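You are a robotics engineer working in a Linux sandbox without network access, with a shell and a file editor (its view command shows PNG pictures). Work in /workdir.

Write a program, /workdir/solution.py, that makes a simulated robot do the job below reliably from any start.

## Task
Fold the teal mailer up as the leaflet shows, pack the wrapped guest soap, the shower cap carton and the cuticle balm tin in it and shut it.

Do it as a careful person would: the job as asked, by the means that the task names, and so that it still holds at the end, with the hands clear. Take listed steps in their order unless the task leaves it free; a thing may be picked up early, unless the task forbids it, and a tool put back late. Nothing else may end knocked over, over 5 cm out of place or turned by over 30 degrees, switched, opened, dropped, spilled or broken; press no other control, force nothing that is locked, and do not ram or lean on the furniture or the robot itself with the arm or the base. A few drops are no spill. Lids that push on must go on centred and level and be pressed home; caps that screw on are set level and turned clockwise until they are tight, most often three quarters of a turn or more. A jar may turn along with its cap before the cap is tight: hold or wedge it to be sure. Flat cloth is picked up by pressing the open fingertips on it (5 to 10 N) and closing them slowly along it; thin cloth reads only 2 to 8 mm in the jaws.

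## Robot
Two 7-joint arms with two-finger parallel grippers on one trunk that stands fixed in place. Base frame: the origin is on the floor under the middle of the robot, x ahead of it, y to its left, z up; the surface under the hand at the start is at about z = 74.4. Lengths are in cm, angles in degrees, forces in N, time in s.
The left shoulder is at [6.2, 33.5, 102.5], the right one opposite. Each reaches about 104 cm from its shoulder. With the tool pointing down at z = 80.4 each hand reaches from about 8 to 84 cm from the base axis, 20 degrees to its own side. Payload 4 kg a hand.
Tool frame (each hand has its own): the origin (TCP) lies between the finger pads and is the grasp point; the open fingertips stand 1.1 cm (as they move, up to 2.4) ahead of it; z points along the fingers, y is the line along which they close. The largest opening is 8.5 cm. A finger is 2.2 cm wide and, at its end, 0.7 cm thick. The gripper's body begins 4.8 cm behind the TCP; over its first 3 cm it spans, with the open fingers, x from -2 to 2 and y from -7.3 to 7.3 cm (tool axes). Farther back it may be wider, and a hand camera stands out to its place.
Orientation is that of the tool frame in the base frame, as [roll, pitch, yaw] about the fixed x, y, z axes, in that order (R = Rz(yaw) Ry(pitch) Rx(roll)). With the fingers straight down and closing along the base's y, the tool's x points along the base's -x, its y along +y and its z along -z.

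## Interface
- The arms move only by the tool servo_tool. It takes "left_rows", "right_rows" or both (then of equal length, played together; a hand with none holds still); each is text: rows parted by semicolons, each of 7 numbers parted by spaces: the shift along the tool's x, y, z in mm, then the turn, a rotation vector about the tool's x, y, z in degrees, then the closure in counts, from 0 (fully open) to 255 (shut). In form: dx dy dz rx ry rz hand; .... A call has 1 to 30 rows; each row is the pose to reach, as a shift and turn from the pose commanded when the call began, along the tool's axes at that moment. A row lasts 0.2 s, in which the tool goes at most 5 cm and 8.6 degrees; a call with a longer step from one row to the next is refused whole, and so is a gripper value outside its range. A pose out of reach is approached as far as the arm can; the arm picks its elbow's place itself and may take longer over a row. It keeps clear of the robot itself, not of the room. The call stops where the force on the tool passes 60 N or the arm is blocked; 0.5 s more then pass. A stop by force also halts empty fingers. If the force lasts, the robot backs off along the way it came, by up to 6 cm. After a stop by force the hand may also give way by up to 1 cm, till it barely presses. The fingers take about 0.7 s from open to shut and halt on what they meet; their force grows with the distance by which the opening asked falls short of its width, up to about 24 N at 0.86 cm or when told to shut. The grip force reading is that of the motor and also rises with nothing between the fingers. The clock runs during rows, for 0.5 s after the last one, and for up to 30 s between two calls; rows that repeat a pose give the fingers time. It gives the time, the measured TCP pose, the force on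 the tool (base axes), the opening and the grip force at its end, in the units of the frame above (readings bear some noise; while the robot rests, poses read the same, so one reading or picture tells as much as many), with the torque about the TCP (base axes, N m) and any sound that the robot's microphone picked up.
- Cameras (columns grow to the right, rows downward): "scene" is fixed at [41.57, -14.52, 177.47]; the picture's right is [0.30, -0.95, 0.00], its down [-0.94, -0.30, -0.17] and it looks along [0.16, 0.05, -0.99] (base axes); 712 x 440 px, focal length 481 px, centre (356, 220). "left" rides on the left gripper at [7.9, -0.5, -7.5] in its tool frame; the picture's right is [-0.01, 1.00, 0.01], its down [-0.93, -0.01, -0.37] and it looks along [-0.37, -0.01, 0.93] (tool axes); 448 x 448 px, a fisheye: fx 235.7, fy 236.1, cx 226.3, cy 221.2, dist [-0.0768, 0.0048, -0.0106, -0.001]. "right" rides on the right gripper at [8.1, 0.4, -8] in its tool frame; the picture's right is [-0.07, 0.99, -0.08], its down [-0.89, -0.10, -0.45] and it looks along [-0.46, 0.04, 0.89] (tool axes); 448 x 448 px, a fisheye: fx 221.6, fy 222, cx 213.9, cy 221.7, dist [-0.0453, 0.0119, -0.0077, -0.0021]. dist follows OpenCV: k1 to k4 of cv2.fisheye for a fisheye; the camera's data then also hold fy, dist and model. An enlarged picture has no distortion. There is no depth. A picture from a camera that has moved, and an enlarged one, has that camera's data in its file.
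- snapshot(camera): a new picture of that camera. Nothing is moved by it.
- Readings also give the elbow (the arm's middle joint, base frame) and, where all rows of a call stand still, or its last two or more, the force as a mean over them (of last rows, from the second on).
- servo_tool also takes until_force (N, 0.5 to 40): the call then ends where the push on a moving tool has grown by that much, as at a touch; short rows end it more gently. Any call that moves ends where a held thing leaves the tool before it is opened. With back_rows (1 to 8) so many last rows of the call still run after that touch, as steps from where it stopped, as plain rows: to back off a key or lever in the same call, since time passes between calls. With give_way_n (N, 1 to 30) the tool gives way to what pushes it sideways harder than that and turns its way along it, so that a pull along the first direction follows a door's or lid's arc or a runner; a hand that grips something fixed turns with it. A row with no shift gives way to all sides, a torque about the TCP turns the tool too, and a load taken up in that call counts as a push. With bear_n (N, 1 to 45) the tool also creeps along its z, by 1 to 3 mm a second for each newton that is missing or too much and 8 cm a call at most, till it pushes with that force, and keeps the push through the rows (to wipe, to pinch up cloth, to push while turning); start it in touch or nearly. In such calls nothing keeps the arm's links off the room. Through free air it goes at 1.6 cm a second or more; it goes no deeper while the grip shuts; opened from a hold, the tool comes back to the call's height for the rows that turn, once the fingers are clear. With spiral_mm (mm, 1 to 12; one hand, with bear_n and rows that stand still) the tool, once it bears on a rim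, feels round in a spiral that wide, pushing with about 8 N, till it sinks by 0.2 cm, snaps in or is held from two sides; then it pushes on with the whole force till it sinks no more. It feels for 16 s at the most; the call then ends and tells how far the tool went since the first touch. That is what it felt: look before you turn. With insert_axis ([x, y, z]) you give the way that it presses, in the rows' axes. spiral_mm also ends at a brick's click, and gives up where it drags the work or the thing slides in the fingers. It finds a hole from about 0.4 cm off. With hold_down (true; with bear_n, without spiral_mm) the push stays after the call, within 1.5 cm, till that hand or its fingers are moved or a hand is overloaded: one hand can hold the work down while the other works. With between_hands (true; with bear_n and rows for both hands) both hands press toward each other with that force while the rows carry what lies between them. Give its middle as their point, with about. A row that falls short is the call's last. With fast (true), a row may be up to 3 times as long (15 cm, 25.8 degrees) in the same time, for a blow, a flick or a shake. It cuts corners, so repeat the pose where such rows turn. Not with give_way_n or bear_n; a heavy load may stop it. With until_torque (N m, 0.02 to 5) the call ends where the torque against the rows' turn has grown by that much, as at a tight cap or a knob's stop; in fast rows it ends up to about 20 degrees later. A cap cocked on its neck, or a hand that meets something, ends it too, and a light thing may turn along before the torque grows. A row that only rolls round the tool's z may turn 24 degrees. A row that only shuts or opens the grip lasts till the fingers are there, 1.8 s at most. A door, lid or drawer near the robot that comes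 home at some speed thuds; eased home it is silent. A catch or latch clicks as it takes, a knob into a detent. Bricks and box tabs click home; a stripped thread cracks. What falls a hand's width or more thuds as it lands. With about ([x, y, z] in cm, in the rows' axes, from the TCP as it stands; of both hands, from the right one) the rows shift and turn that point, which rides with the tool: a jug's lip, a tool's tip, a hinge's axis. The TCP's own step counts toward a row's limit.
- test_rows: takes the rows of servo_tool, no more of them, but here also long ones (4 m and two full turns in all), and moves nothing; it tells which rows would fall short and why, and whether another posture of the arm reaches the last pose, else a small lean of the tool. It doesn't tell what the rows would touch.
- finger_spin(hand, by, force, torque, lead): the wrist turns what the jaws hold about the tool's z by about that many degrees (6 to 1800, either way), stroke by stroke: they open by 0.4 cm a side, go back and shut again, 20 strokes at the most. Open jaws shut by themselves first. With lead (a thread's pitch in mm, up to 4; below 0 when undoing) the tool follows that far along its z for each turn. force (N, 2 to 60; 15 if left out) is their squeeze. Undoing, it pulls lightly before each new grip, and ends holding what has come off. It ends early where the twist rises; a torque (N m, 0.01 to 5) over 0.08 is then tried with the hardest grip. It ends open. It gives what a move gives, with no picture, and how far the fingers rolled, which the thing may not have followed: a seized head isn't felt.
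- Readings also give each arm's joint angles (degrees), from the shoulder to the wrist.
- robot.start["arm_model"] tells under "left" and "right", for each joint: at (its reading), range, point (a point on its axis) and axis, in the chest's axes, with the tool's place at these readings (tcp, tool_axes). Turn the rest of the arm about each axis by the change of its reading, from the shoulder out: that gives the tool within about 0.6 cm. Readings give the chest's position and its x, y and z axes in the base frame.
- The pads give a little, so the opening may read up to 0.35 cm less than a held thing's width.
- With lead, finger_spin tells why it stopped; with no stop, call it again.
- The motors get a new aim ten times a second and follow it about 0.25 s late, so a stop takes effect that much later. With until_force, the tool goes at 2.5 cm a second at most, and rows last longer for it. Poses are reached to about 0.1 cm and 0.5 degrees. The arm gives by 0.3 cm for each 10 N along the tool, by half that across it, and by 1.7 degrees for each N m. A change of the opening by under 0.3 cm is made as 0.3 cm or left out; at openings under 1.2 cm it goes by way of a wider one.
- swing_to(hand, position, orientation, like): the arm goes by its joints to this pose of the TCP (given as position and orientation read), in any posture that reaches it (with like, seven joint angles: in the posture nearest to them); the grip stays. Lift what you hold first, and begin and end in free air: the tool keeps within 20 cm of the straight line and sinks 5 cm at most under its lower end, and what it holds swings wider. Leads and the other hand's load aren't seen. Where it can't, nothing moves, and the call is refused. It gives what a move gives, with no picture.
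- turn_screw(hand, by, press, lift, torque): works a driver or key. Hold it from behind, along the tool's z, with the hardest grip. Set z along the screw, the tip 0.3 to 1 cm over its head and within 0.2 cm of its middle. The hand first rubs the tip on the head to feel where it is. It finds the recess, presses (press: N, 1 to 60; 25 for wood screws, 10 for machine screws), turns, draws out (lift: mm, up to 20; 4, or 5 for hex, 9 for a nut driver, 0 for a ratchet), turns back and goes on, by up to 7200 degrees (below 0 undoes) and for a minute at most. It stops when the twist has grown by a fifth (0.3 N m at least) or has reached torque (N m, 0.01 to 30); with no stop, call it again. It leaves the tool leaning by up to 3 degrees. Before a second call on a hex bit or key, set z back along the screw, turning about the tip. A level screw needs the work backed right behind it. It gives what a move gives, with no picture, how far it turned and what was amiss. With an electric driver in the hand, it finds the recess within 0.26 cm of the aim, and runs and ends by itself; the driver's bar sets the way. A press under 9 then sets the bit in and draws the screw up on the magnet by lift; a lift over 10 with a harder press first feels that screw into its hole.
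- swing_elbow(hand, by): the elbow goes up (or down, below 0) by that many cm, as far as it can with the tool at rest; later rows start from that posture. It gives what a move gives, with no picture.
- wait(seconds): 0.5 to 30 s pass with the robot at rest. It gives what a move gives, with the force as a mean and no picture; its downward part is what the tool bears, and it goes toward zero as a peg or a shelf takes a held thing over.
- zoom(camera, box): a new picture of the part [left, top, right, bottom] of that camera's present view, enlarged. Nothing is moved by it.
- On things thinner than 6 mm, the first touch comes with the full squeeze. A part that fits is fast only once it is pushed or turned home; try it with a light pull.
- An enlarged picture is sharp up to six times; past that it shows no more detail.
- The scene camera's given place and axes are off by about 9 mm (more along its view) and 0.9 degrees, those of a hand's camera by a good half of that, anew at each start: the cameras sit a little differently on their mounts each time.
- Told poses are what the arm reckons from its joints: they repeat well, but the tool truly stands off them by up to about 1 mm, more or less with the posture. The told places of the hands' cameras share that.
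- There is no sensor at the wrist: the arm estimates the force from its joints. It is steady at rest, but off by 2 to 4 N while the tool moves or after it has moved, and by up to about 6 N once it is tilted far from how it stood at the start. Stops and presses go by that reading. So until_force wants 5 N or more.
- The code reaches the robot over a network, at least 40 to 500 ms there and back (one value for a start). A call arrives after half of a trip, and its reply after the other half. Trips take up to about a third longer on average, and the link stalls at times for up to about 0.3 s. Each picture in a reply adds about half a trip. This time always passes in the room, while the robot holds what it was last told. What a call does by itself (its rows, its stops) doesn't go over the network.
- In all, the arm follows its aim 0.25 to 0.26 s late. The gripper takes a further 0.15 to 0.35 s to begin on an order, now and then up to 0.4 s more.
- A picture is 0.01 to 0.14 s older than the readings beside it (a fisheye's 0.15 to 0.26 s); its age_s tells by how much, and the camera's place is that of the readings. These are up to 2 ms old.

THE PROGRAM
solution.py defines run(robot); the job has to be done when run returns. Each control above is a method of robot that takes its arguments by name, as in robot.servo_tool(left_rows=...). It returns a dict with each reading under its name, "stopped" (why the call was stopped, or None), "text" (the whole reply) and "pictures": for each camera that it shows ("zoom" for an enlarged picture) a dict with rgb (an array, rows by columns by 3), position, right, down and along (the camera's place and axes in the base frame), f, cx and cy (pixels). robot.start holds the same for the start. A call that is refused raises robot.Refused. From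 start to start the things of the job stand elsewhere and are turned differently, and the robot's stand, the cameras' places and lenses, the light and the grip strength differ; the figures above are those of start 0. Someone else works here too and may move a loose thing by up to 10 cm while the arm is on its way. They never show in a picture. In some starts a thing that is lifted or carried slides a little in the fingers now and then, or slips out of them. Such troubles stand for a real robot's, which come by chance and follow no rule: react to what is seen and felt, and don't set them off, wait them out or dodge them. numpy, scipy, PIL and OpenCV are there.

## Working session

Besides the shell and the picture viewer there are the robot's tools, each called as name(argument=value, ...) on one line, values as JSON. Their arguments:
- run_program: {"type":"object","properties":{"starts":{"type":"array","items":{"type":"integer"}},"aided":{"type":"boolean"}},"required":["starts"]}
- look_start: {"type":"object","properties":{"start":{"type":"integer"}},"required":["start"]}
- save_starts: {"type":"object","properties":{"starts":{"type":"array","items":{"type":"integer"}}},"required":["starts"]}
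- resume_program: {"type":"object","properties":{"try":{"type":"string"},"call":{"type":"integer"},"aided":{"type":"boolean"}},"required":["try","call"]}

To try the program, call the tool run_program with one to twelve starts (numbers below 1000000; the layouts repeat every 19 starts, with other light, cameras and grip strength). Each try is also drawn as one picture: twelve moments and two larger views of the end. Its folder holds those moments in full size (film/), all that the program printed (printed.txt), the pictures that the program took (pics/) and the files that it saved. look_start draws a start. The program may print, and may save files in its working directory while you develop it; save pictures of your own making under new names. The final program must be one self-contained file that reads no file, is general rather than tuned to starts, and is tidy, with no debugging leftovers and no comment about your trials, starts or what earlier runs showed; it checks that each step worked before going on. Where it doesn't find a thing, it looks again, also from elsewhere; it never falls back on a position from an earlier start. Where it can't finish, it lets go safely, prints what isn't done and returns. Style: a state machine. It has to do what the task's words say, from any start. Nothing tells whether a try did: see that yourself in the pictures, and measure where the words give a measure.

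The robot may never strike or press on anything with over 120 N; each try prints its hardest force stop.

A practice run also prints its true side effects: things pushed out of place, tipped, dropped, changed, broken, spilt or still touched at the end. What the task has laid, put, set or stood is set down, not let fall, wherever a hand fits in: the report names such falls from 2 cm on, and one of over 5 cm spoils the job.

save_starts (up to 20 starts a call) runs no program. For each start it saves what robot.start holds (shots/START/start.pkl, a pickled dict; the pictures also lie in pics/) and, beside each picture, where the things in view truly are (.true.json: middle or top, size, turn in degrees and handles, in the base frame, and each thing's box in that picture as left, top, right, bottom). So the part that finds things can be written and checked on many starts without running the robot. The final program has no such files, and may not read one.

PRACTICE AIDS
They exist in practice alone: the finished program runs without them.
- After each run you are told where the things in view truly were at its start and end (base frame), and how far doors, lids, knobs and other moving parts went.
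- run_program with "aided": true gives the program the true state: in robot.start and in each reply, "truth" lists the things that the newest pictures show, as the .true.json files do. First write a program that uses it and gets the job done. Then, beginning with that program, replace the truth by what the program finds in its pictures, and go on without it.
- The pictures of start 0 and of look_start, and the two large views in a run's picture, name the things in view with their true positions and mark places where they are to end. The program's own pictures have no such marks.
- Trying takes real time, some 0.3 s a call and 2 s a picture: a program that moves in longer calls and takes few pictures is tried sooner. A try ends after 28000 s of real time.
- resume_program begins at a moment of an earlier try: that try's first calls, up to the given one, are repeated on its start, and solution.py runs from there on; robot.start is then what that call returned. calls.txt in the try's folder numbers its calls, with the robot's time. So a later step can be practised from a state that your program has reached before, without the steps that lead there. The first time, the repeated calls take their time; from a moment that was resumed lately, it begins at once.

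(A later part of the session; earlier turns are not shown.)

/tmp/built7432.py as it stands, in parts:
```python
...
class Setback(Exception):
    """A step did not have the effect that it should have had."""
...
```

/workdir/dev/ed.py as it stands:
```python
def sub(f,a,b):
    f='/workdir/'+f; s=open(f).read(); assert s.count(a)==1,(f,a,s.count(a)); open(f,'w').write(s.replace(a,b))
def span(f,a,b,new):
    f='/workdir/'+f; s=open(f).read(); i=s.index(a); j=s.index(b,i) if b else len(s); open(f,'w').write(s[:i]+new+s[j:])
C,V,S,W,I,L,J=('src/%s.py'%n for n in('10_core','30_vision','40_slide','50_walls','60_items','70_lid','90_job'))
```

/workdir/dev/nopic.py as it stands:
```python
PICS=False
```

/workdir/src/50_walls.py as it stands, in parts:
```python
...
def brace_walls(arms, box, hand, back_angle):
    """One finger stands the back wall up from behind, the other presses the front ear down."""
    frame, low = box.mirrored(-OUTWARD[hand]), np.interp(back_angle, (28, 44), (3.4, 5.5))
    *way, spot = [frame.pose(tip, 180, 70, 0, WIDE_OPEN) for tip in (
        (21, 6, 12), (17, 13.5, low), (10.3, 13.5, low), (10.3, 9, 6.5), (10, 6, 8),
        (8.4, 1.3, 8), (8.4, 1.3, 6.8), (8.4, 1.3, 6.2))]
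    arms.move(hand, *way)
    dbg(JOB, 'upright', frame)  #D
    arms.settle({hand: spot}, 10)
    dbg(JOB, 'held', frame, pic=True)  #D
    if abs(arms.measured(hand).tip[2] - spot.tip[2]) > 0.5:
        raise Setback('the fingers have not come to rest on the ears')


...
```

```bash
cd /workdir && wc dev/mock.py && cat dev/mock.py
```

```text
  217  1269 20740 dev/mock.py
"""Rough offline replica built from my own measurements: hinged blank, floating grippers, IK check."""
import mujoco, numpy as np, pickle, math, cv2, json
from scipy.spatial.transform import Rotation as Rot
from scipy.spatial import ConvexHull
def ahead(w): return math.sqrt(5.75**2-(w/2-.57)**2)-3.3
def rect(a,b,c,d): return [(a,c),(b,c),(b,d),(a,d)]
PAN={'base':(None,None,None,rect(-9.58,9.58,-5.6,5.6),0),
 'front wall':('base',(0,-5.6),(-1,0),rect(-9.33,9.33,-11.4,-5.6),18.7),
 'back wall':('base',(0,5.6),(1,0),rect(-9.33,9.33,5.6,11.39),18.7),
 'lid':('back wall',(0,11.39),(1,0),rect(-8.75,8.75,11.39,22.36),17.5),
 'tuck flap':('lid',(0,22.36),(1,0),[(-8.3,22.36),(8.3,22.36),(8.3,25.5),(7.7,26.9),(6.3,27.5),(-6.3,27.5),(-7.7,26.9),(-8.3,25.5)],16.6)}
for n,s in (('right',1),('left',-1)):
    m=lambda P,t=1:[(s*a,t*b) for a,b in P]
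    ear=[(9.33,5.85),(14.3,5.85),(14.7,6.25),(14.7,9.7),(12.1,11.05),(9.33,11.2)]
    PAN[n+' front ear']=('front wall',(s*9.33,0),(0,-s),m(ear,-1),5.35); PAN[n+' back ear']=('back wall',(s*9.33,0),(0,-s),m(ear),5.35)
    PAN[n+' outer wall']=('base',(s*9.58,0),(0,-s),m(rect(9.58,15.38,-5.6,5.6)),11.2)
    PAN[n+' wall top']=(n+' outer wall',(s*15.38,0),(0,-s),m(rect(15.38,15.87,-5.3,5.3)),10.6)
    PAN[n+' inner wall']=(n+' wall top',(s*15.87,0),(0,-s),m([(15.87,-5.3),(21.5,-5),(21.5,5),(15.87,5.3)]),10.6)
    PAN[n+' lid wing']=('lid',(s*8.75,0),(0,-s),m([(8.75,11.68),(9.7,11.84),(10.5,12.2),(11.25,12.76),(12.2,13.76),(13.75,16.1),(13.8,20.05),(8.75,21.85)]),10.2)
EDGES={0: (35.4, -6), 1: (32.7, -14), 2: (38.1, 8), 3: (29.8, 0), 4: (36.4, 6), 5: (43.4, -10), 6: (38.8, -2), 7: (42.0, -14), 8: (28.0, -13), 9: (37.9, 11), 10: (45.4, -10), 11: (34.2, 9), 12: (32.2, -10), 13: (31.8, 11), 14: (28.3, -2), 15: (43.0, -11), 16: (35.1, -8), 17: (36.3, -4), 18: (42.4, 4)}
class Refused(Exception): pass
class Arm:
    def __init__(s,m,c):
        s.q0=np.radians(m['at']); s.q=s.q0.copy(); s.lim=np.radians(m['range']); s.P=np.array(m['point'])+c; s.A=np.array(m['axis']); s.t=np.array(m['tcp'])+c; s.R=Rot.from_matrix(np.array(m['tool_axes']).T).as_matrix()
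    def fk(s,q):
        R=np.eye(3); t=np.zeros(3); P=[];A=[]
        for i in range(7):
            P.append(R@s.P[i]+t); A.append(R@s.A[i]); Ri=cv2.Rodrigues(s.A[i]*(q[i]-s.q0[i]))[0]; t=t+R@(s.P[i]-Ri@s.P[i]); R=R@Ri
        return R@s.t+t,R@s.R,np.array(P),np.array(A)
    def ik(s,p,R,n=8,like=None):
        for i in range(n):
            t,Q,P,A=s.fk(s.q); e=np.r_[(p-t)/30,cv2.Rodrigues(R@Q.T)[0].ravel()]; J=np.vstack([np.cross(A,t-P).T/30,A.T])
            if like is None and abs(e).max()<2e-4: break
            for _ in range(2):
                Ji=J.T@np.linalg.inv(J@J.T+1e-4*np.eye(6)); d=Ji@e
                out=(s.q+d<s.lim[:,0])|(s.q+d>s.lim[:,1])
                if not out.any() or like is not None: break
                J=J*~(out&(np.minimum(s.q-s.lim[:,0],s.lim[:,1]-s.q)<1e-3))
            if like is not None and i<n-4: d+=.5*(np.eye(7)-Ji@J)@(like-s.q)
            s.q=np.clip(s.q+d*min(1,.15/max(abs(d).max(),1e-9)),*s.lim.T)
        t,Q,s.pts,_=s.fk(s.q); s.line=np.vstack([np.linspace(a,b,8) for a,b in((s.pts[1],s.pts[3]),(s.pts[3],s.pts[5]),(s.pts[5],t-Q[:,2]*18))])
        return np.linalg.norm(p-t)+30*np.linalg.norm(cv2.Rodrigues(R@Q.T)[0])
class Mock:
    Refused=Refused
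    def __init__(s,layout=17,k=1.,hard=.3,frac=.55,mu=1.,muc=.4,box=None,sets={},items=True,physics=True,quiet=False,seed=0):
        s.seed=seed+layout*10; s.shots=[]
        st=pickle.load(open(f'/workdir/shots/{layout}/start.pkl','rb')); s.st=st; s.frac=frac; s.hard=hard; s.quiet=quiet
        th={t['name']:t for c in('left','right','scene') for t in json.load(open(f'/workdir/shots/{layout}/pics/000_{c}.true.json'))['things']}
        M=th['teal mailer']; s.T=T=M['foot_top_z'][0]; s.edge=ex,ea=EDGES[layout]; bx,by,byaw=box or (*M['centre'][:2],M['yaw'])
        f=lambda *a:' '.join('%.5f'%(v/100) for v in a)
        def body(n):
            par,h,ax,P,L=PAN[n]; lo,hi=np.min(P,0),np.max(P,0)
            shape=f'type="box" pos="{f(*(lo+hi)/2,0)}" size="{f(*(hi-lo)/2,.09)}"' if (len(P)==4 or 'tuck' in n) and 'inner' not in n else f'type="mesh" mesh="{n}"'
            j='<freejoint name="box"/>' if par is None else f'<joint name="{n}" pos="{f(*h,0)}" axis="{ax[0]} {ax[1]} 0" stiffness="{k*.0095*L}" damping="{2e-4*L}" armature="2e-5" frictionloss="{1e-4*L}" range="-170 {100 if "top" in n else 172}"/>'
            return f'<body name="{n}" '+(f'pos="{f(bx,by,T+.1)}" euler="0 0 {byaw}"' if par is None else '')+f'>{j}<geom name="{n}" {shape} density="230" friction="{muc}" rgba=".1 .6 .6 1"/>'+''.join(body(c) for c in PAN if PAN[c][0]==n)+'</body>'
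        X='<mujoco><option timestep="0.001" integrator="implicitfast" cone="elliptic" impratio="10"><flag midphase="disable" multiccd="enable"/></option><default><geom solref=".003 1" solimp=".98 .999 .0005"/></default><asset>'
        for n,v in PAN.items(): X+=f'<mesh name="{n}" vertex="'+' '.join(f(a,b,z) for a,b in v[3] for z in(-.09,.09))+'"/>'
        c,sn=math.cos(math.radians(ea)),math.sin(math.radians(ea))
        X+=f'</asset><worldbody><geom name="table" type="box" size=".35 .8 .015" pos="{f(ex+35*c,35*sn,T-1.5)}" euler="0 0 {ea}" friction=".4" rgba=".7 .7 .5 1"/>'+body('base')
        s.items={}
        for n in ('wrapped guest soap','shower cap carton','cuticle balm tin') if items else ():
            t=s.items[n]=th[n]; X+=f'<body name="{n}" pos="{f(*t["centre"])}" euler="0 0 {t["yaw"]}"><freejoint/><geom name="{n}" type="{"cylinder" if "tin" in n else "box"}" size="{f(*np.array(t["size"])[1 if "tin" in n else 0:]/2)}" mass=".03" friction=".4" rgba=".9 .5 .7 1"/></body>'
        E=A=''
        for h in 'lr':
            X+=f'<body name="m{h}" mocap="true" pos="0 0 2"/><body name="{h}" pos="0 0 2" gravcomp="1"><freejoint name="{h}"/><inertial pos="0 0 0" mass="1" diaginertia=".02 .02 .02"/>'
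            ct='contype="2" conaffinity="5"' if h=='l' else 'contype="4" conaffinity="3"'
            G=lambda n,ty,sz,p,e='0 0 0',fr=.6:f'<geom name="{h}.{n}" type="{ty}" size="{f(*sz)}" pos="{f(*p)}" euler="{e}" {ct} friction="{fr}" rgba=".35 .35 .35 1"/>'
            X+=G('palm','box',(1.6,3.8,2),(0,0,-6.9))+G('body','cylinder',(3.75,2.3),(0,0,-10.8))+G('wrist','cylinder',(4.4,10),(0,0,-23))+G('cam','box',(1.4,1.4,1.4),(8.7,0,-9),'0 -25 0')+G('stalk','box',(2.3,.6,.4),(5.7,0,-10.5),'0 -25 0')+G('module','box',(2.3,4.6,1.4),(6.2,0,-14.5))+G('plug','box',(1.3,1.8,2.3),(-5,0,-10.2))
            for i,sg in enumerate((1,-1)):
                X+=G(f'link{i}','box',(1.95,.6,2.6),(0,sg*5,-5),'10 0 0')+G(f'inlink{i}','box',(1.95,.6,3.2),(0,sg*2,-5),'10 0 0')
                X+=f'<body name="{h}f{i}" gravcomp="1"><inertial pos="0 0 0" mass=".05" diaginertia="1e-5 1e-5 1e-5"/><joint name="{h}y{i}" type="slide" axis="0 {sg} 0" damping="60" armature=".3"/><joint name="{h}z{i}" type="slide" axis="0 0 1" damping="200" armature=".3"/>'+G(f'pad{i}','box',(1.1,.32,1.9),(0,sg*.32,-1.9),fr=mu)+G(f'knee{i}','box',(1.35,1.55,.55),(0,sg*1.7,-4.7),f'{-20*sg} 0 0')+'</body>'
                A+=f'<position joint="{h}y{i}" kp="5600" forcerange="-24 24"/><position joint="{h}z{i}" kp="50000"/>'
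            X+='</body>'; E+=f'<weld body1="m{h}" body2="{h}" solref="-880 -60" solimp=".5 .5 .1"/><joint joint1="{h}y0" joint2="{h}y1" solref=".003 1"/>'
        s.m=m=mujoco.MjModel.from_xml_string(X+f'</worldbody><equality>{E}</equality><actuator>{A}</actuator></mujoco>'); s.d=d=mujoco.MjData(m)
        s.names=[n for n in PAN if n!='base']; s.adr=np.array([m.joint(n).qposadr[0] for n in s.names]); s.latched=set(); s.jid=np.array([m.joint(n).id for n in s.names]); s.M0=k*.0023*np.array([PAN[n][4] for n in s.names]); s.peak=np.full(len(s.names),.21)
        for n,v in sets.items():
            for a,nn in zip(s.adr,s.names):
                if n in nn and (n!='lid' or nn==n): m.qpos_spring[a]=d.qpos[a]=math.radians(v); s.peak[s.names.index(nn)]=.21+math.radians(v)/frac
        s.arm={h:Arm(st['arm_model'][h],np.array(st['chest position'])) for h in('left','right')}
        s.cmd={h:[np.array(st[h+'_position']),Rot.from_euler('xyz',st[h+'_orientation'],degrees=True),8.5] for h in s.arm}; s.w={h:8.5 for h in s.arm}
        s.seen={}; s.warn={}; s.sound=''; s.frames=[]; s.track=[]
        for h in s.arm: s.place(h)
        s.play({},.3); s.seen={}; s.start=s.reply(); s.start.update(pictures=st['pictures'],arm_model=st['arm_model']); s.start['chest position']=st['chest position']
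    def place(s,h):
        p,R,w=s.cmd[h]; s.d.joint(h[0]).qpos[:]=np.r_[p/100,np.roll(R.as_quat(),1)]
        for i in (0,1): s.d.joint(f'{h[0]}y{i}').qpos[0]=s.w[h]/200; s.d.joint(f'{h[0]}z{i}').qpos[0]=ahead(s.w[h])/100
    def force(s,h): return (s.d.body(h[0]).xpos-s.d.mocap_pos[int(h=='right')])*1650
    def play(s,to,dur,until=None):
        m,d=s.m,s.d; n=max(1,round(dur/.01)); fr={h:list(v) for h,v in s.cmd.items()}; f6=np.zeros(6)
        Q={h:np.roll((fr[h][1]*Rot.from_rotvec(np.outer(np.arange(1,n+1)/n,(fr[h][1].inv()*to.get(h,fr[h])[1]).as_rotvec()))).as_quat(),1,1) for h in fr}
        for k in range(n):
            for i,h in enumerate(s.arm):
                b=to.get(h,fr[h]); d.mocap_pos[i]=(fr[h][0]+(b[0]-fr[h][0])*(k+1)/n)/100; d.mocap_quat[i]=Q[h][k]
                s.w[h]+=min(.12,max(-.12,b[2]-s.w[h])); w=min(8.5,max(0,d.joint(h[0]+'y0').qpos[0]*200)); a=ahead(w)
                d.ctrl[4*i:4*i+4]=[(s.w[h] if s.w[h]>.01 or w<.08 else -.8)/200,a/100]*2
                for g,p,q in (('link',(w/2+2.6,a-5),(5.5+1.1*w/8.5,-6.3-2.6*w/8.5)),('inlink',(w/2+.95,a-4.3),(1.3,-7.5))):
                    for ii,sg in enumerate((1,-1)):
                        G=m.geom(f'{h[0]}.{g}{ii}'); t=-sg*math.atan2(p[0]-q[0],p[1]-q[1])/2; G.pos[:]=0,sg*(p[0]+q[0])/200,(p[1]+q[1])/200; G.quat[:]=math.cos(t),math.sin(t),0,0
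            mujoco.mj_step(m,d,10)
            q=d.qpos[s.adr]; s.peak=np.maximum(s.peak,abs(q)); gap=s.peak-s.frac*(s.peak-.21); free=m.jnt_stiffness[s.jid]<2.9
            m.qpos_spring[s.adr[free]]=np.clip(m.qpos_spring[s.adr],q-gap,q+.55*gap)[free]; m.jnt_stiffness[s.jid[free]]=(s.M0*(1+s.hard*(s.peak-.21)/1.57)/gap)[free]
            for sd in('left','right'):
                J=[d.joint(f'{sd} {x}') for x in('outer wall','wall top','inner wall')]; q=np.degrees([x.qpos[0] for x in J])
                if sd not in s.latched and q[0]>85 and q.sum()>265:
                    s.latched.add(sd); s.sound+='\nheard: click, click'
                    for x in J: jj=m.joint(x.name); jj.stiffness[0]=3; m.dof_damping[jj.dofadr[0]]=.05; m.qpos_spring[jj.qposadr[0]]=math.radians(88.5 if 'top' in x.name else 91.5 if 'inner' in x.name else 90)
            s.F={'l':np.zeros(3),'r':np.zeros(3)}
            if k%4==3 or k==n-1:
                tot={}
                for ci,c in enumerate(d.contact):
                    a,b=m.geom(c.geom1).name,m.geom(c.geom2).name
                    if a[1]!='.' and b[1]!='.' and 'table' in (a,b): continue
                    mujoco.mj_contactForce(m,d,ci,f6); key=tuple(sorted((a,b),key=lambda x:(x[1]!='.',x))); tot[key]=tot.get(key,0)+f6[0]
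                    for x,sg in((a,-1),(b,1)):
                        if x[1]=='.': s.F[x[0]]+=sg*f6[:3]@c.frame.reshape(3,3)
                for key,v in tot.items(): s.seen[key]=max(s.seen.get(key,0),v)
                if until and any(np.linalg.norm(s.F[h[0]]-s.F0[h[0]])>until for h in to):
                    for i,h in enumerate(s.arm): s.cmd[h]=[d.body(h[0]).xpos*100,Rot.from_quat(np.roll(d.body(h[0]).xquat,-1)),s.cmd[h][2]]
                    return True
        s.cmd.update({h:list(v) for h,v in to.items()})
    def reach(s,h,p,R):
        a=s.arm[h]; q0=a.q.copy(); e=a.ik(p,R.as_matrix(),14); s.track.append((h,'row',p,R)); mg=np.degrees(np.minimum(a.q-a.lim[:,0],a.lim[:,1]-a.q))
        def W(k,v): s.warn[h[0]+':'+k]=max(s.warn.get(h[0]+':'+k,-999),round(float(v),1))
        if e>.3: W('SHORT',e)
        if abs(a.q-q0).max()>.8: W('spin',math.degrees(abs(a.q-q0).max()))
        if all(hasattr(b,'line') for b in s.arm.values()):
            gap=np.linalg.norm(s.arm['left'].line[:,None]-s.arm['right'].line,axis=2).min()
            if gap<14: W('armgap',14-gap)
        if a.line[:,2].min()<s.T+7: W('low',s.T+7-a.line[:,2].min())
        for i in np.where(mg<[4,4,4,3,4,4,10])[0]: W('j%d'%(i+1),abs(math.degrees(a.q[i])))
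        for x in np.linspace(p,a.pts[5],5):
            if x[0]<21 and abs(x[1])<43 and 80<x[2]<95: W('beam',21-x[0])
        ex,ea=s.edge
        for x in list(np.linspace(p,a.pts[5],4)):
            v=(x[0]-ex)*math.cos(math.radians(ea))+x[1]*math.sin(math.radians(ea))+4.5-42-.25*(x[2]-s.T)
            if v>0 and x[2]<s.T+35 and x[0]>68: W('leaflet?',v)
    def reply(s,stopped=None):
        d=s.d; r={'t':d.time,'stopped':stopped,'text':'t: 0'+s.sound,'pictures':{}}; s.sound=''
        for h in s.arm:
            b=d.body(h[0]); r.update({h+'_position':list(b.xpos*100),h+'_orientation':list(Rot.from_quat(np.roll(b.xquat,-1)).as_euler('xyz',degrees=True)),h+'_ft_force':list(s.F[h[0]]),h+'_gripper_width':d.joint(h[0]+'y0').qpos[0]*200,h+'_joint angles':list(np.degrees(s.arm[h].q)),h+'_grip_force':abs(float(d.actuator_force[4*(h=='right')])),h+'_wrist_torque':[0,0,0],h+'_elbow':list(s.arm[h].fk(s.arm[h].q)[2][3])})
        def T(n,b,**k):
            R=d.body(b).xmat.reshape(3,3); return dict(name=n,centre=list(d.body(b).xpos*100),yaw=math.degrees(math.atan2(R[1,0],R[0,0])),tilt=round(math.degrees(math.acos(min(1,R[2,2])))),foot_top_z=[s.T,s.T+.2],**k)
        r['truth']=[T('teal mailer','base')]+[T(n,n,size=t['size']) for n,t in s.items.items()]+[dict(name='teal mailer '+n,now=math.degrees(d.qpos[a])) for n,a in zip(s.names,s.adr)]
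        return r
    def servo_tool(s,left_rows=None,right_rows=None,until_force=None):
        rows={h:np.array([x.split() for x in t.split(';')],float) for h,t in(('left',left_rows),('right',right_rows)) if t}; c={h:list(v) for h,v in s.cmd.items()}; s.F0=s.F
        for i in range(len(next(iter(rows.values())))):
            to={h:(c[h][0]+c[h][1].apply(r[i,:3]/10),c[h][1]*Rot.from_rotvec(r[i,3:6],degrees=True),8.5*(1-r[i,6]/255)) for h,r in rows.items()}
            L=max(np.linalg.norm(to[h][0]-s.cmd[h][0]) for h in to)
            if L>5 or max((to[h][1].inv()*s.cmd[h][1]).magnitude() for h in to)>.1501 or any(not 0<=r[i,6]<=255 for r in rows.values()): raise Refused('row')
            for h in to: s.reach(h,*to[h][:2])
            if s.play(to,max(.2,L/2.5) if until_force else .2,until_force): s.play({},.5); return s.reply('stopped in row %d: touch'%(i+1))
        s.play({},.6); return s.reply()
    def swing_to(s,hand,position,orientation,like):
        s.cmd[hand][:2]=np.array(position),Rot.from_euler('xyz',orientation,degrees=True); a=s.arm[hand]; q0=a.q.copy(); a.q=np.radians(like); e=a.ik(s.cmd[hand][0],s.cmd[hand][1].as_matrix(),60,np.radians(like)); s.swung(hand,q0,a.q); s.reach(hand,*s.cmd[hand][:2]); s.track.append((hand,'swing',*s.cmd[hand][:2])); s.place(hand); s.play({},.2); return s.reply()
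    def swung(s,h,q0,q1):
        P=np.array([s.arm[h].fk(q)[0] for q in np.linspace(q0,q1,12)]); dev=np.linalg.norm(P[:,None]-np.linspace(P[0],P[-1],20),axis=2).min(1).max(); sink=min(P[0,2],P[-1,2])-P[:,2].min()
        if dev>15 or sink>3: s.warn[h[0]+':swing']='dev%.0f sink%.0f %s'%(dev,sink,np.round(np.degrees(q0)).astype(int))
    def wait(s,seconds): s.play({},min(seconds,1)); return s.reply()
    def zoom(s,**k): s.frames.append(s.views()); return s.reply()
    def snapshot(s,camera):
        m,d=s.m,s.d; p=dict(s.st['pictures'][camera]); H,W=p['rgb'].shape[:2]; A=np.column_stack([p[k] for k in('right','down','along')]); c=p['position']
        if camera!='scene':
            R0=Rot.from_euler('xyz',s.st[camera+'_orientation'],degrees=True).as_matrix(); b=d.body(camera[0]); Q=b.xmat.reshape(3,3)@R0.T
            A=Q@A; c=b.xpos*100+Q@(c-s.st[camera+'_position']); p.update(position=c,right=A[:,0],down=A[:,1],along=A[:,2],dist=np.zeros(4),fy=p['f'])
        e=np.random.RandomState(len(camera)+s.seed).randn(6)*(.5 if camera=='scene' else .28); c=c+A@e[:3]; A=A@Rot.from_rotvec(e[3:],degrees=True).as_matrix()
        y,x=np.mgrid[:H,:W]; x=(x-p['cx'])/p['f']; y=(y-p['cy'])/p['f']; r=np.hypot(x,y)+1e-9
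        ray=(np.dstack([x,y,x*0+1])/np.hypot(r,1)[...,None] if camera=='scene' else np.dstack([x*np.sin(r)/r,y*np.sin(r)/r,np.cos(r)]))@A.T
        def proj(P):
            q=(P-c)@A; r=np.hypot(q[:,0],q[:,1])+1e-9; k=1/q[:,2] if camera=='scene' else np.arctan2(r,q[:,2])/r
            return np.c_[p['cx']+p['f']*k*q[:,0],p['cy']+p['f']*k*q[:,1]]
        t=(s.T-c[2])/np.minimum(ray[...,2],-1e-6); P=c+ray*t[...,None]; ex,ea=s.edge; ea=math.radians(ea); dep=(P[...,0]-ex)*math.cos(ea)+P[...,1]*math.sin(ea)
        im=np.zeros((H,W,3),np.uint8)+np.uint8((95,92,85)); im[(dep>0)&(dep<45)&(abs(P[...,1])<66)]=(165,160,115); zb=np.full((H,W),1e9)
        def face(V,col):
            n=np.cross(V[1]-V[0],V[2]-V[1]); D=np.vstack([np.linspace(a,b,6,endpoint=False) for a,b in zip(V,np.roll(V,-1,0))]); q=proj(D)
            x0,y0=np.maximum(q.min(0)-1,0).astype(int); x1,y1=np.minimum(q.max(0)+2,(W,H)).astype(int)
            if x1<=x0 or y1<=y0: return
            R=ray[y0:y1,x0:x1]; t=((V[0]-c)@n)/(R@n+1e-12); P=c+R*t[...,None]; k=(t>0)&(t<zb[y0:y1,x0:x1])
            for a,b in zip(V,np.roll(V,-1,0)): k&=(P-a)@np.cross(n,b-a)>=0
            zb[y0:y1,x0:x1][k]=t[k]; im[y0:y1,x0:x1][k]=col
        def prism(P,z0,z1,R,o,col):
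            lo,hi=(np.c_[P,np.full(len(P),z)]@R.T+o for z in(z0,z1)); face(lo,col); face(hi,col)
            for i in range(len(P)): face(np.array([lo[i-1],lo[i],hi[i],hi[i-1]]),col)
        circ=np.c_[np.cos(np.arange(12)*.5236),np.sin(np.arange(12)*.5236)]; sq=np.array(rect(-1,1,-1,1))
        for n,v in PAN.items(): b=d.body(n); prism(np.array(v[3]),-.09,.09,b.xmat.reshape(3,3),b.xpos*100,(45,120,105))
        for n,t in s.items.items():
            b=d.body(n); z=np.array(t['size'])/2; R,o=b.xmat.reshape(3,3),b.xpos*100
            prism((circ if 'tin' in n else sq)*z[:2],-z[2],z[2],R,o,(140,190,135) if 'carton' in n else (215,210,165))
            if 'carton' not in n: prism(circ*1.6 if 'tin' in n else sq*(1.25,z[1]+.01),-z[2]-.01,z[2]+.01,R,o,(215,140,120) if 'tin' in n else (110,105,130))
            n=m.geom(g).name
            if n[1]=='.' and not(n[0]==camera[0] and n[2:5] in('cam','sta','mod','wri','bod','plu')):
                z=m.geom_size[g]*100; box=m.geom_type[g]==6; h=z[2 if box else 1]; prism(sq*z[:2] if box else circ*z[0],-h,h,d.geom_xmat[g].reshape(3,3),d.geom_xpos[g]*100,(30,30,28))
        if camera=='scene':
            for a in s.arm.values():
                for P in getattr(a,'line',[]): cv2.circle(im,tuple(int(v) for v in proj(P[None])[0]),int(5*p['f']/np.linalg.norm(P-c)),(205,205,195),-1)
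        p['rgb']=im; s.shots.append(im); r=s.reply(); r['pictures']={camera:p}; return r
    def report(s):
        sh=lambda n:n if n[1]=='.' else ''.join(x[0] for x in n.split()) if ' ' in n else n
        o=' '.join('%s/%s:%.0f'%(sh(a),sh(b),v) for (a,b),v in sorted(s.seen.items()) if v>(.3 if a[1]=='.' else 1.5))+(' WARN %s'%s.warn if s.warn else ''); s.seen={}; s.warn={}; return o
    def views(s):
        m,d=s.m,s.d; B=d.body('base'); R0=B.xmat.reshape(3,3); yaw=math.atan2(R0[1,0],R0[0,0]); faces=[]
        for g in range(1,m.ngeom):
            z=m.geom_size[g]
            if m.geom_type[g]==7: i=m.geom_dataid[g]; V=m.mesh_vert[m.mesh_vertadr[i]:][:m.mesh_vertnum[i]]
            elif m.geom_type[g]==6: V=np.array([(a,b,c) for a in(-1,1) for b in(-1,1) for c in(-1,1)])*z
            else: V=np.array([(z[0]*math.cos(a),z[0]*math.sin(a),c*z[1]) for a in np.arange(10)*.628 for c in(-1,1)])
            V=(V@d.geom_xmat[g].reshape(3,3).T+d.geom_xpos[g]-B.xpos)*100-(0,0,7); H=ConvexHull(V); faces+=[(V[t],e,m.geom_rgba[g,2::-1]) for t,e in zip(H.simplices,H.equations)]
        out=[]; yy,xx=np.mgrid[:260,:340]; xx=(xx-170)/7; yy=(130-yy)/7
        for az,el in((-1.1,.55),(0,.02)):
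            a=az+yaw; w=np.array([math.cos(a)*math.cos(el),math.sin(a)*math.cos(el),math.sin(el)]); r=np.array([-math.sin(a),math.cos(a),0]); u=np.cross(w,r); im=np.full((260,340,3),235,np.uint8); zb=np.full((260,340),-1e9)
            for V,e,c in faces:
                if e[:3]@w<1e-3: continue
                k=np.zeros((260,340),np.uint8); cv2.fillConvexPoly(k,np.int32(np.c_[170+7*V@r,130-7*V@u]),1); k=k>0
                z=np.clip(-(e[3]+xx[k]*(e[:3]@r)+yy[k]*(e[:3]@u))/(e[:3]@w),(V@w).min(),(V@w).max()); ok=z>zb[k]; k[k]=ok; zb[k]=z[ok]; im[k]=c*255*(.8+.45*(e[:3]@(.6*u+.6*r+.5*w)))
            out.append(im)
        return np.hstack(out)
```

```bash
cd /workdir && N=2 dev/M all.py "layout=0,muc=.27,quiet=0" > /tmp/o.txt; grep -nE "^(upright|held|== stand|fit)" /tmp/o.txt | tail -16 | cut -c1-420; grep -hE "^(upright|held)" runs/042*/log.txt | cut -c1-300
```

```text
44:fit #132 t=133 r=38 [50.9 0.2 74.4] -89.9 match 0.83 back=55 |M[0.1 0.1 0.1] -0.2 bw=57 fw=85 l=-2  >> l.pad0/fw:25 l.pad1/fw:24
49:fit #149 t=159 r=42 [50.9 0. 74.4] -89.9 match 0.79 back=55 |M[0.1 0.1 0.2] 0.1 bw=57 fw=89 lbe=89 lfe=88 l=-2  >> r.pad0/fw:24 r.pad1/fw:24
54:fit #166 t=185 r=46 [50.9 -0. 74.4] -90.1 match 0.83 back=54 |M[0. 0.1 0.2] -0.1 bw=57 fw=89 lbe=89 lfe=88 l=-2 rbe=89 rfe=88  >> l.pad0/fw:24 l.pad1/fw:24
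58:fit #176 t=198 r=48 [50.9 -0. 74.4] -89.9 match 0.83 right outer=31 left outer=2 back=54 |M[0.1 0.1 0.2] -0.2 bw=57 fw=89 lbe=89 lfe=88 low=2 l=-2 rbe=89 rfe=88 riw=-13 row=41 rwt=-8  >> l.pad0/fw:24 l.pad1/fw:24 r.inlink1/riw:0 r.pad1/riw:1
59:== stand_walls_up #180  >> l.pad0/fw:25 l.pad1/fw:24 r.pad0/fw:24 r.pad1/fw:24
60:upright #181 t=210 |l[8.4 1.3 6.9] F[1 0 2] w8.50 |r[-4.2 -5.6 3.3] F[-1 0 0] w0.17 |M[-0.1 0. 0.2] -0 1 bw=92 fw=89 lbe=89 lfe=88 llw=11 low=2 l=7 rbe=89 rfe=88 riw=-13 row=41 rwt=-8  >> l.inlink1/llw:2 l.pad1/bw:2 l.palm/llw:4 r.pad0/fw:24 r.pad1/fw:24
61:held #184 t=211 |l[8.5 1.3 6.7] F[ 1 0 12] w8.49 |r[-4.2 -5.6 3.2] F[-1 0 -1] w0.17 |M[-0.1 0. 0.2] -0 0 bw=91 fw=90 lbe=89 lfe=87 llw=12 low=3 l=7 rbe=89 rfe=88 riw=-13 row=41 rwt=-8  >> l.inlink1/llw:1 l.pad0/lfe:3 l.pad1/bw:13 l.pad1/llw:2 r.pad0/fw:24 r.pad1/fw:24
64:== stand_walls_up #187  >> l.inlink1/llw:1 l.pad0/lfe:1 l.pad1/bw:11 l.pad1/llw:2 r.pad0/fw:24 r.pad1/fw:24
65:upright #188 t=220 |l[8.4 1.3 6.9] F[1 0 2] w8.50 |r[-4.2 -5.6 3.3] F[-1 0 0] w0.17 |M[-0.1 0. 0.2] -0 1 bw=92 fw=89 lbe=89 lfe=88 llw=11 low=2 l=7 rbe=89 rfe=88 riw=-13 row=41 rwt=-8  >> l.inlink1/llw:2 l.pad1/bw:3 l.palm/llw:4 r.pad0/fw:24 r.pad1/fw:24
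66:held #191 t=222 |l[8.5 1.3 6.7] F[ 1 0 12] w8.49 |r[-4.2 -5.6 3.2] F[-1 0 -1] w0.17 |M[-0.1 0. 0.2] -0 0 bw=91 fw=90 lbe=89 lfe=87 llw=12 low=3 l=7 rbe=89 rfe=88 riw=-13 row=41 rwt=-8  >> l.inlink1/llw:1 l.pad0/lfe:3 l.pad1/bw:13 l.pad1/llw:2 r.pad0/fw:24 r.pad1/fw:24
69:== stand_walls_up #194  >> l.inlink1/llw:1 l.pad0/lfe:1 l.pad1/bw:11 l.pad1/llw:1 r.pad0/fw:24 r.pad1/fw:24
70:upright #195 t=230 |l[8.4 1.3 6.9] F[1 0 2] w8.50 |r[-4.2 -5.6 3.3] F[-1 0 0] w0.17 |M[-0.1 0. 0.2] -0 1 bw=92 fw=89 lbe=89 lfe=88 llw=11 low=2 l=7 rbe=89 rfe=88 riw=-13 row=41 rwt=-8  >> l.inlink1/llw:2 l.pad1/bw:2 r.pad0/fw:24 r.pad1/fw:24
71:held #198 t=232 |l[8.5 1.3 6.7] F[ 1 0 12] w8.49 |r[-4.2 -5.6 3.2] F[-1 0 -1] w0.17 |M[-0.1 0. 0.2] -0 0 bw=91 fw=90 lbe=89 lfe=87 llw=12 low=3 l=7 rbe=89 rfe=88 riw=-13 row=41 rwt=-8  >> l.inlink1/llw:1 l.pad0/lfe:3 l.pad1/bw:13 l.pad1/llw:2 r.pad0/fw:24 r.pad1/fw:24
74:== stand_walls_up #201  >> l.inlink1/llw:1 l.pad0/lfe:1 l.pad1/bw:11 l.pad1/llw:2 r.pad0/fw:24 r.pad1/fw:24
75:upright #202 t=240 |l[8.4 1.3 6.9] F[1 0 2] w8.50 |r[-4.2 -5.6 3.3] F[-1 0 0] w0.17 |M[-0.1 0. 0.2] -0 1 bw=92 fw=89 lbe=89 lfe=88 llw=11 low=2 l=7 rbe=89 rfe=88 riw=-13 row=41 rwt=-8  >> l.inlink1/llw:2 l.pad1/bw:2 l.palm/llw:4 r.pad0/fw:24 r.pad1/fw:24
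76:held #205 t=242 |l[8.5 1.3 6.7] F[ 1 0 12] w8.49 |r[-4.2 -5.6 3.2] F[-1 0 -1] w0.17 |M[-0.1 0. 0.2] -0 0 bw=91 fw=90 lbe=89 lfe=87 llw=12 low=3 l=7 rbe=89 rfe=88 riw=-13 row=41 rwt=-8  >> l.inlink1/llw:1 l.pad0/lfe:3 l.pad1/bw:13 l.pad1/llw:2 r.pad0/fw:24 r.pad1/fw:24
upright #236 t=474 |l[8.4 1.8 6.8] F[2 0 2] w8.50 |r[-4.2 -5.7 3.4] F[ 0 -1 1] w0.20 |M[-0.3 -0.1 0.2] -0 0 fw=90 lbe=92 lfe=90 llw=4 low=6 rbe=89 rfe=90 row=37 rwt=1
held #237 t=476 |l[8.3 1.9 6.4] F[ 1 1 11] w8.50 |r[-4.2 -5.7 3.4] F[1 1 1] w0.20 |M[-0.3 -0.1 0.2] -0 0 fw=91 lbe=92 lfe=90 llw=3 low=6 rbe=89 rfe=90 row=37 rwt=1
upright #189 t=362 |l[8.2 1.9 6.8] F[ 2 2 -3] w8.50 |r[-4.2 -5.8 3.4] F[-1 -1 1] w0.20 |M[-0.4 -0.2 0.2] -0 0 bw=86 fw=90 lbe=88 lfe=89 llw=5 low=5 lwt=1 rbe=89 rfe=89 row=41 rwt=1
held #191 t=364 |l[8.3 2. 6.1] F[1 2 6] w8.50 |r[-4.1 -5.8 3.4] F[0 0 0] w0.20 |M[-0.3 -0.3 0.2] -0 0 bw=82 fw=91 lbe=88 lfe=85 llw=2 low=5 lwt=1 rbe=89 rfe=89 row=41 rwt=1
upright #279 t=447 |l[-4.2 -5.6 3.3] F[-2 0 0] w0.20 |r[8.4 1.8 6.8] F[0 0 2] w8.50 |M[-0.2 0.1 0.1] 0 0 fw=89 lbe=88 lfe=87 low=39 lwt=1 rbe=91 rfe=88 rlw=7 row=6
held #280 t=448 |l[-4.2 -5.6 3.3] F[-2 -1 1] w0.20 |r[8.3 1.9 6.4] F[ 0 1 12] w8.50 |M[-0.2 0.1 0.1] 0 0 fw=90 lbe=88 lfe=87 low=39 lwt=1 rbe=91 rfe=88 rlw=4 row=6
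upright #172 t=334 |l[-4.3 -5.5 3.3] F[-1 1 1] w0.20 |r[8.4 2. 6.8] F[ 5 1 -1] w8.50 |M[-0.1 0.1 0.2] 1 1 fw=89 lbe=88 lfe=88 low=39 lwt=1 rbe=88 rfe=89 rlw=8 row=6
held #173 t=335 |l[-4.3 -5.5 3.2] F[-1 3 -1] w0.20 |r[8.4 2.1 6.3] F[4 1 9] w8.50 |M[-0.2 0.1 0.1] 0 0 fw=91 lbe=88 lfe=88 low=39 lwt=1 rbe=88 rfe=89 rlw=4 row=6
upright #205 t=343 |l[8.4 1.9 6.8] F[ 0 1 -1] w8.50 |r[-4.2 -5.5 3.3] F[-2 -3 -1] w0.19 |M[-0.3 0.1 0.2] -0 0 fw=90 lbe=91 lfe=87 llw=4 low=6 lwt=1 rbe=88 rfe=88 row=39 rwt=1
held #206 t=344 |l[8.3 2. 6.4] F[-1 2 10] w8.50 |r[-4.2 -5.5 3.3] F[-2 -2 -1] w0.19 |M[-0.3 0.1 0.2] -0 0 fw=91 lbe=91 lfe=88 llw=3 low=6 lwt=1 rbe=88 rfe=88 row=39 rwt=1
upright #191 t=342 |l[8.3 1.9 6.8] F[ 2 2 -4] w8.50 |r[-4.2 -5.7 3.4] F[-2 2 1] w0.19 |M[-0.7 -0.1 0.2] 0 0 fw=89 lbe=88 lfe=85 llw=4 low=6 lwt=1 rbe=88 rfe=88 row=40 rwt=1
held #195 t=345 |l[7.9 2.2 5.9] F[2 2 6] w8.50 |r[-4.2 -5.8 3.3] F[-1 2 1] w0.19 |M[-0.7 -0.2 0.2] 0 0 bw=82 fw=91 lbe=88 lfe=83 llw=2 low=6 lwt=1 rbe=88 rfe=88 row=40
```

```bash
cd /workdir/dev && python3 - <<'E'
from ed import *
sub(W,"(8.4, 1.3, 8), (8.4, 1.3, 6.8), (8.4, 1.3, 6.2))]","(8.4, 1.55, 8), (8.4, 1.55, 6.8), (8.4, 1.55, 6.25))]")
sub(W,"spot.tip[2]) > 0.5:\n        raise Setback('the fingers have not","spot.tip[2]) > 0.6:\n        raise Setback('the fingers have not")
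E
cd ..; dev/M nopic.py "layout=0,muc=.27,quiet=0" > /tmp/o.txt; grep -E "^(upright|held|== stand|== roll|rolled|closed|seated|side|SETBACK|shut|Not|The)" /tmp/o.txt | cut -c1-330
```

```text
== stand_walls_up #174  >> l.pad0/fw:25 l.pad1/fw:24 r.pad0/fw:24 r.pad1/fw:24
upright #175 t=210 |l[8.4 1.6 6.8] F[1 0 0] w8.50 |r[-4.2 -5.6 3.3] F[-1 0 0] w0.17 |M[-0.1 0.1 0.2] -0 1 bw=92 fw=89 lbe=89 lfe=88 llw=10 low=2 l=5 rbe=89 rfe=88 riw=-13 row=41 rwt=-8  >> l.inlink1/llw:2 l.palm/llw:4 r.pad0/fw:24 r.pad1/fw:24
held #177 t=211 |l[8.4 1.6 6.2] F[0 1 9] w8.49 |r[-4.2 -5.6 3.3] F[ 0 0 -1] w0.17 |M[-0.1 0. 0.2] -0 0 bw=92 fw=91 lbe=89 lfe=87 llw=5 low=2 l=3 rbe=89 rfe=88 riw=-13 row=41 rwt=-8  >> l.inlink1/llw:1 l.pad0/lfe:8 r.pad0/fw:24 r.pad1/fw:24
== roll_side_in #182  >> l.inlink1/llw:1 l.pad0/lfe:8 r.pad0/fw:24 r.pad1/fw:24
rolled #184 t=226 |l[-8.4 1.6 6. ] F[-1 1 5] w8.49 |r[ 8.9 -0.5 3.4] F[0 0 2] w1.86 |M[ 0.1 -0.2 0.1] -1 0 bw=90 fw=92 lbe=89 lfe=70 llw=6 l=2 rbe=90 rfe=90 riw=58 row=90 rwt=100  >> l.inlink1/llw:2 l.pad0/lfe:7 r.pad0/row:7 r.pad1/riw:2 rbe/row:2 rfe/row:2
closed #185 t=229 |l[-8.4 1.6 5.9] F[-1 0 4] w8.50 |r[9.4 1.5 1.3] F[-1 0 2] w0.62 |M[-0. -0.2 0.1] -0 0 bw=90 fw=92 lbe=89 lfe=70 llw=7 l=2 rbe=89 rfe=89 riw=92 row=90 rwt=89  >> base/rfe:2 l.inlink1/llw:2 l.pad0/lfe:5 r.pad0/row:25 r.pad1/riw:27 rbe/riw:3 rfe/riw:3
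side #187 t=235 |l[-8.4 1.6 5.9] F[0 1 3] w8.50 |r[22. -3. 12.] F[0 0 0] w3.50 |M[-0. -0.2 0.1] -0 0 bw=91 fw=92 lbe=89 lfe=66 llw=5 l=2 rbe=89 rfe=89 riw=91 row=90 rwt=89  >> l.inlink1/llw:1 l.pad0/lfe:4 r.pad0/row:5 r.pad1/riw:5
== roll_side_in #205
rolled #207 t=268 |l[ 8.9 -0.5 3.4] F[0 0 1] w1.85 |r[-4.3 -5.5 3.3] F[0 0 0] w0.17 |M[-0. 0.1 0.1] 0 0 bw=84 fw=90 lbe=89 lfe=89 liw=67 low=89 lwt=93 rbe=89 rfe=89 riw=91 row=90 rwt=89  >> l.pad0/liw:1 l.pad1/low:3 lbe/lwt:2 r.pad0/fw:24 r.pad1/fw:24
closed #208 t=271 |l[9.3 1.5 1.2] F[-3 0 1] w0.62 |r[-4.3 -5.5 3.3] F[2 0 0] w0.17 |M[-0. 0.2 0.1] 0 0 bw=84 fw=89 lbe=89 lfe=89 liw=92 low=90 lwt=89 rbe=89 rfe=89 riw=92 row=90 rwt=88  >> l.pad0/liw:27 l.pad1/low:25 lbe/liw:3 lfe/liw:3 r.pad0/fw:25 r.pad1/fw:24
side #210 t=277 |l[22. -3. 12.] F[0 0 0] w3.50 |r[-4.3 -5.5 3.3] F[0 0 0] w0.17 |M[-0. 0.1 0.1] 0 0 bw=84 fw=89 lbe=90 lfe=89 liw=92 low=90 lwt=88 rbe=89 rfe=89 riw=92 row=90 rwt=88  >> l.pad0/liw:5 l.pad1/low:5 l.palm/lwt:1 r.pad0/fw:24 r.pad1/fw:24
shut #382 t=474 |l[-10.2 0. 5.7] F[-2 0 10] w5.00 |r[ 2.5 -2.9 14.7] F[0 0 0] w6.00 |M[0.1 0.9 0.1] 0 0 bw=86 fw=84 lbe=90 lfe=90 liw=92 llw=88 low=91 lwt=89 l=95 rbe=89 rfe=90 riw=92 rlw=88 row=90 rwt=89 tf=84 wra[ 3.9 -0.3 1.1] -3 sho[-6.5 -0.4 1.1] -9 cut[-1. -0.2 1. ] -57  >> l.pad0/lwt:5 l.pad1/lwt:5 lfe/lwt:2
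The mailer is folded, packed and shut.
```

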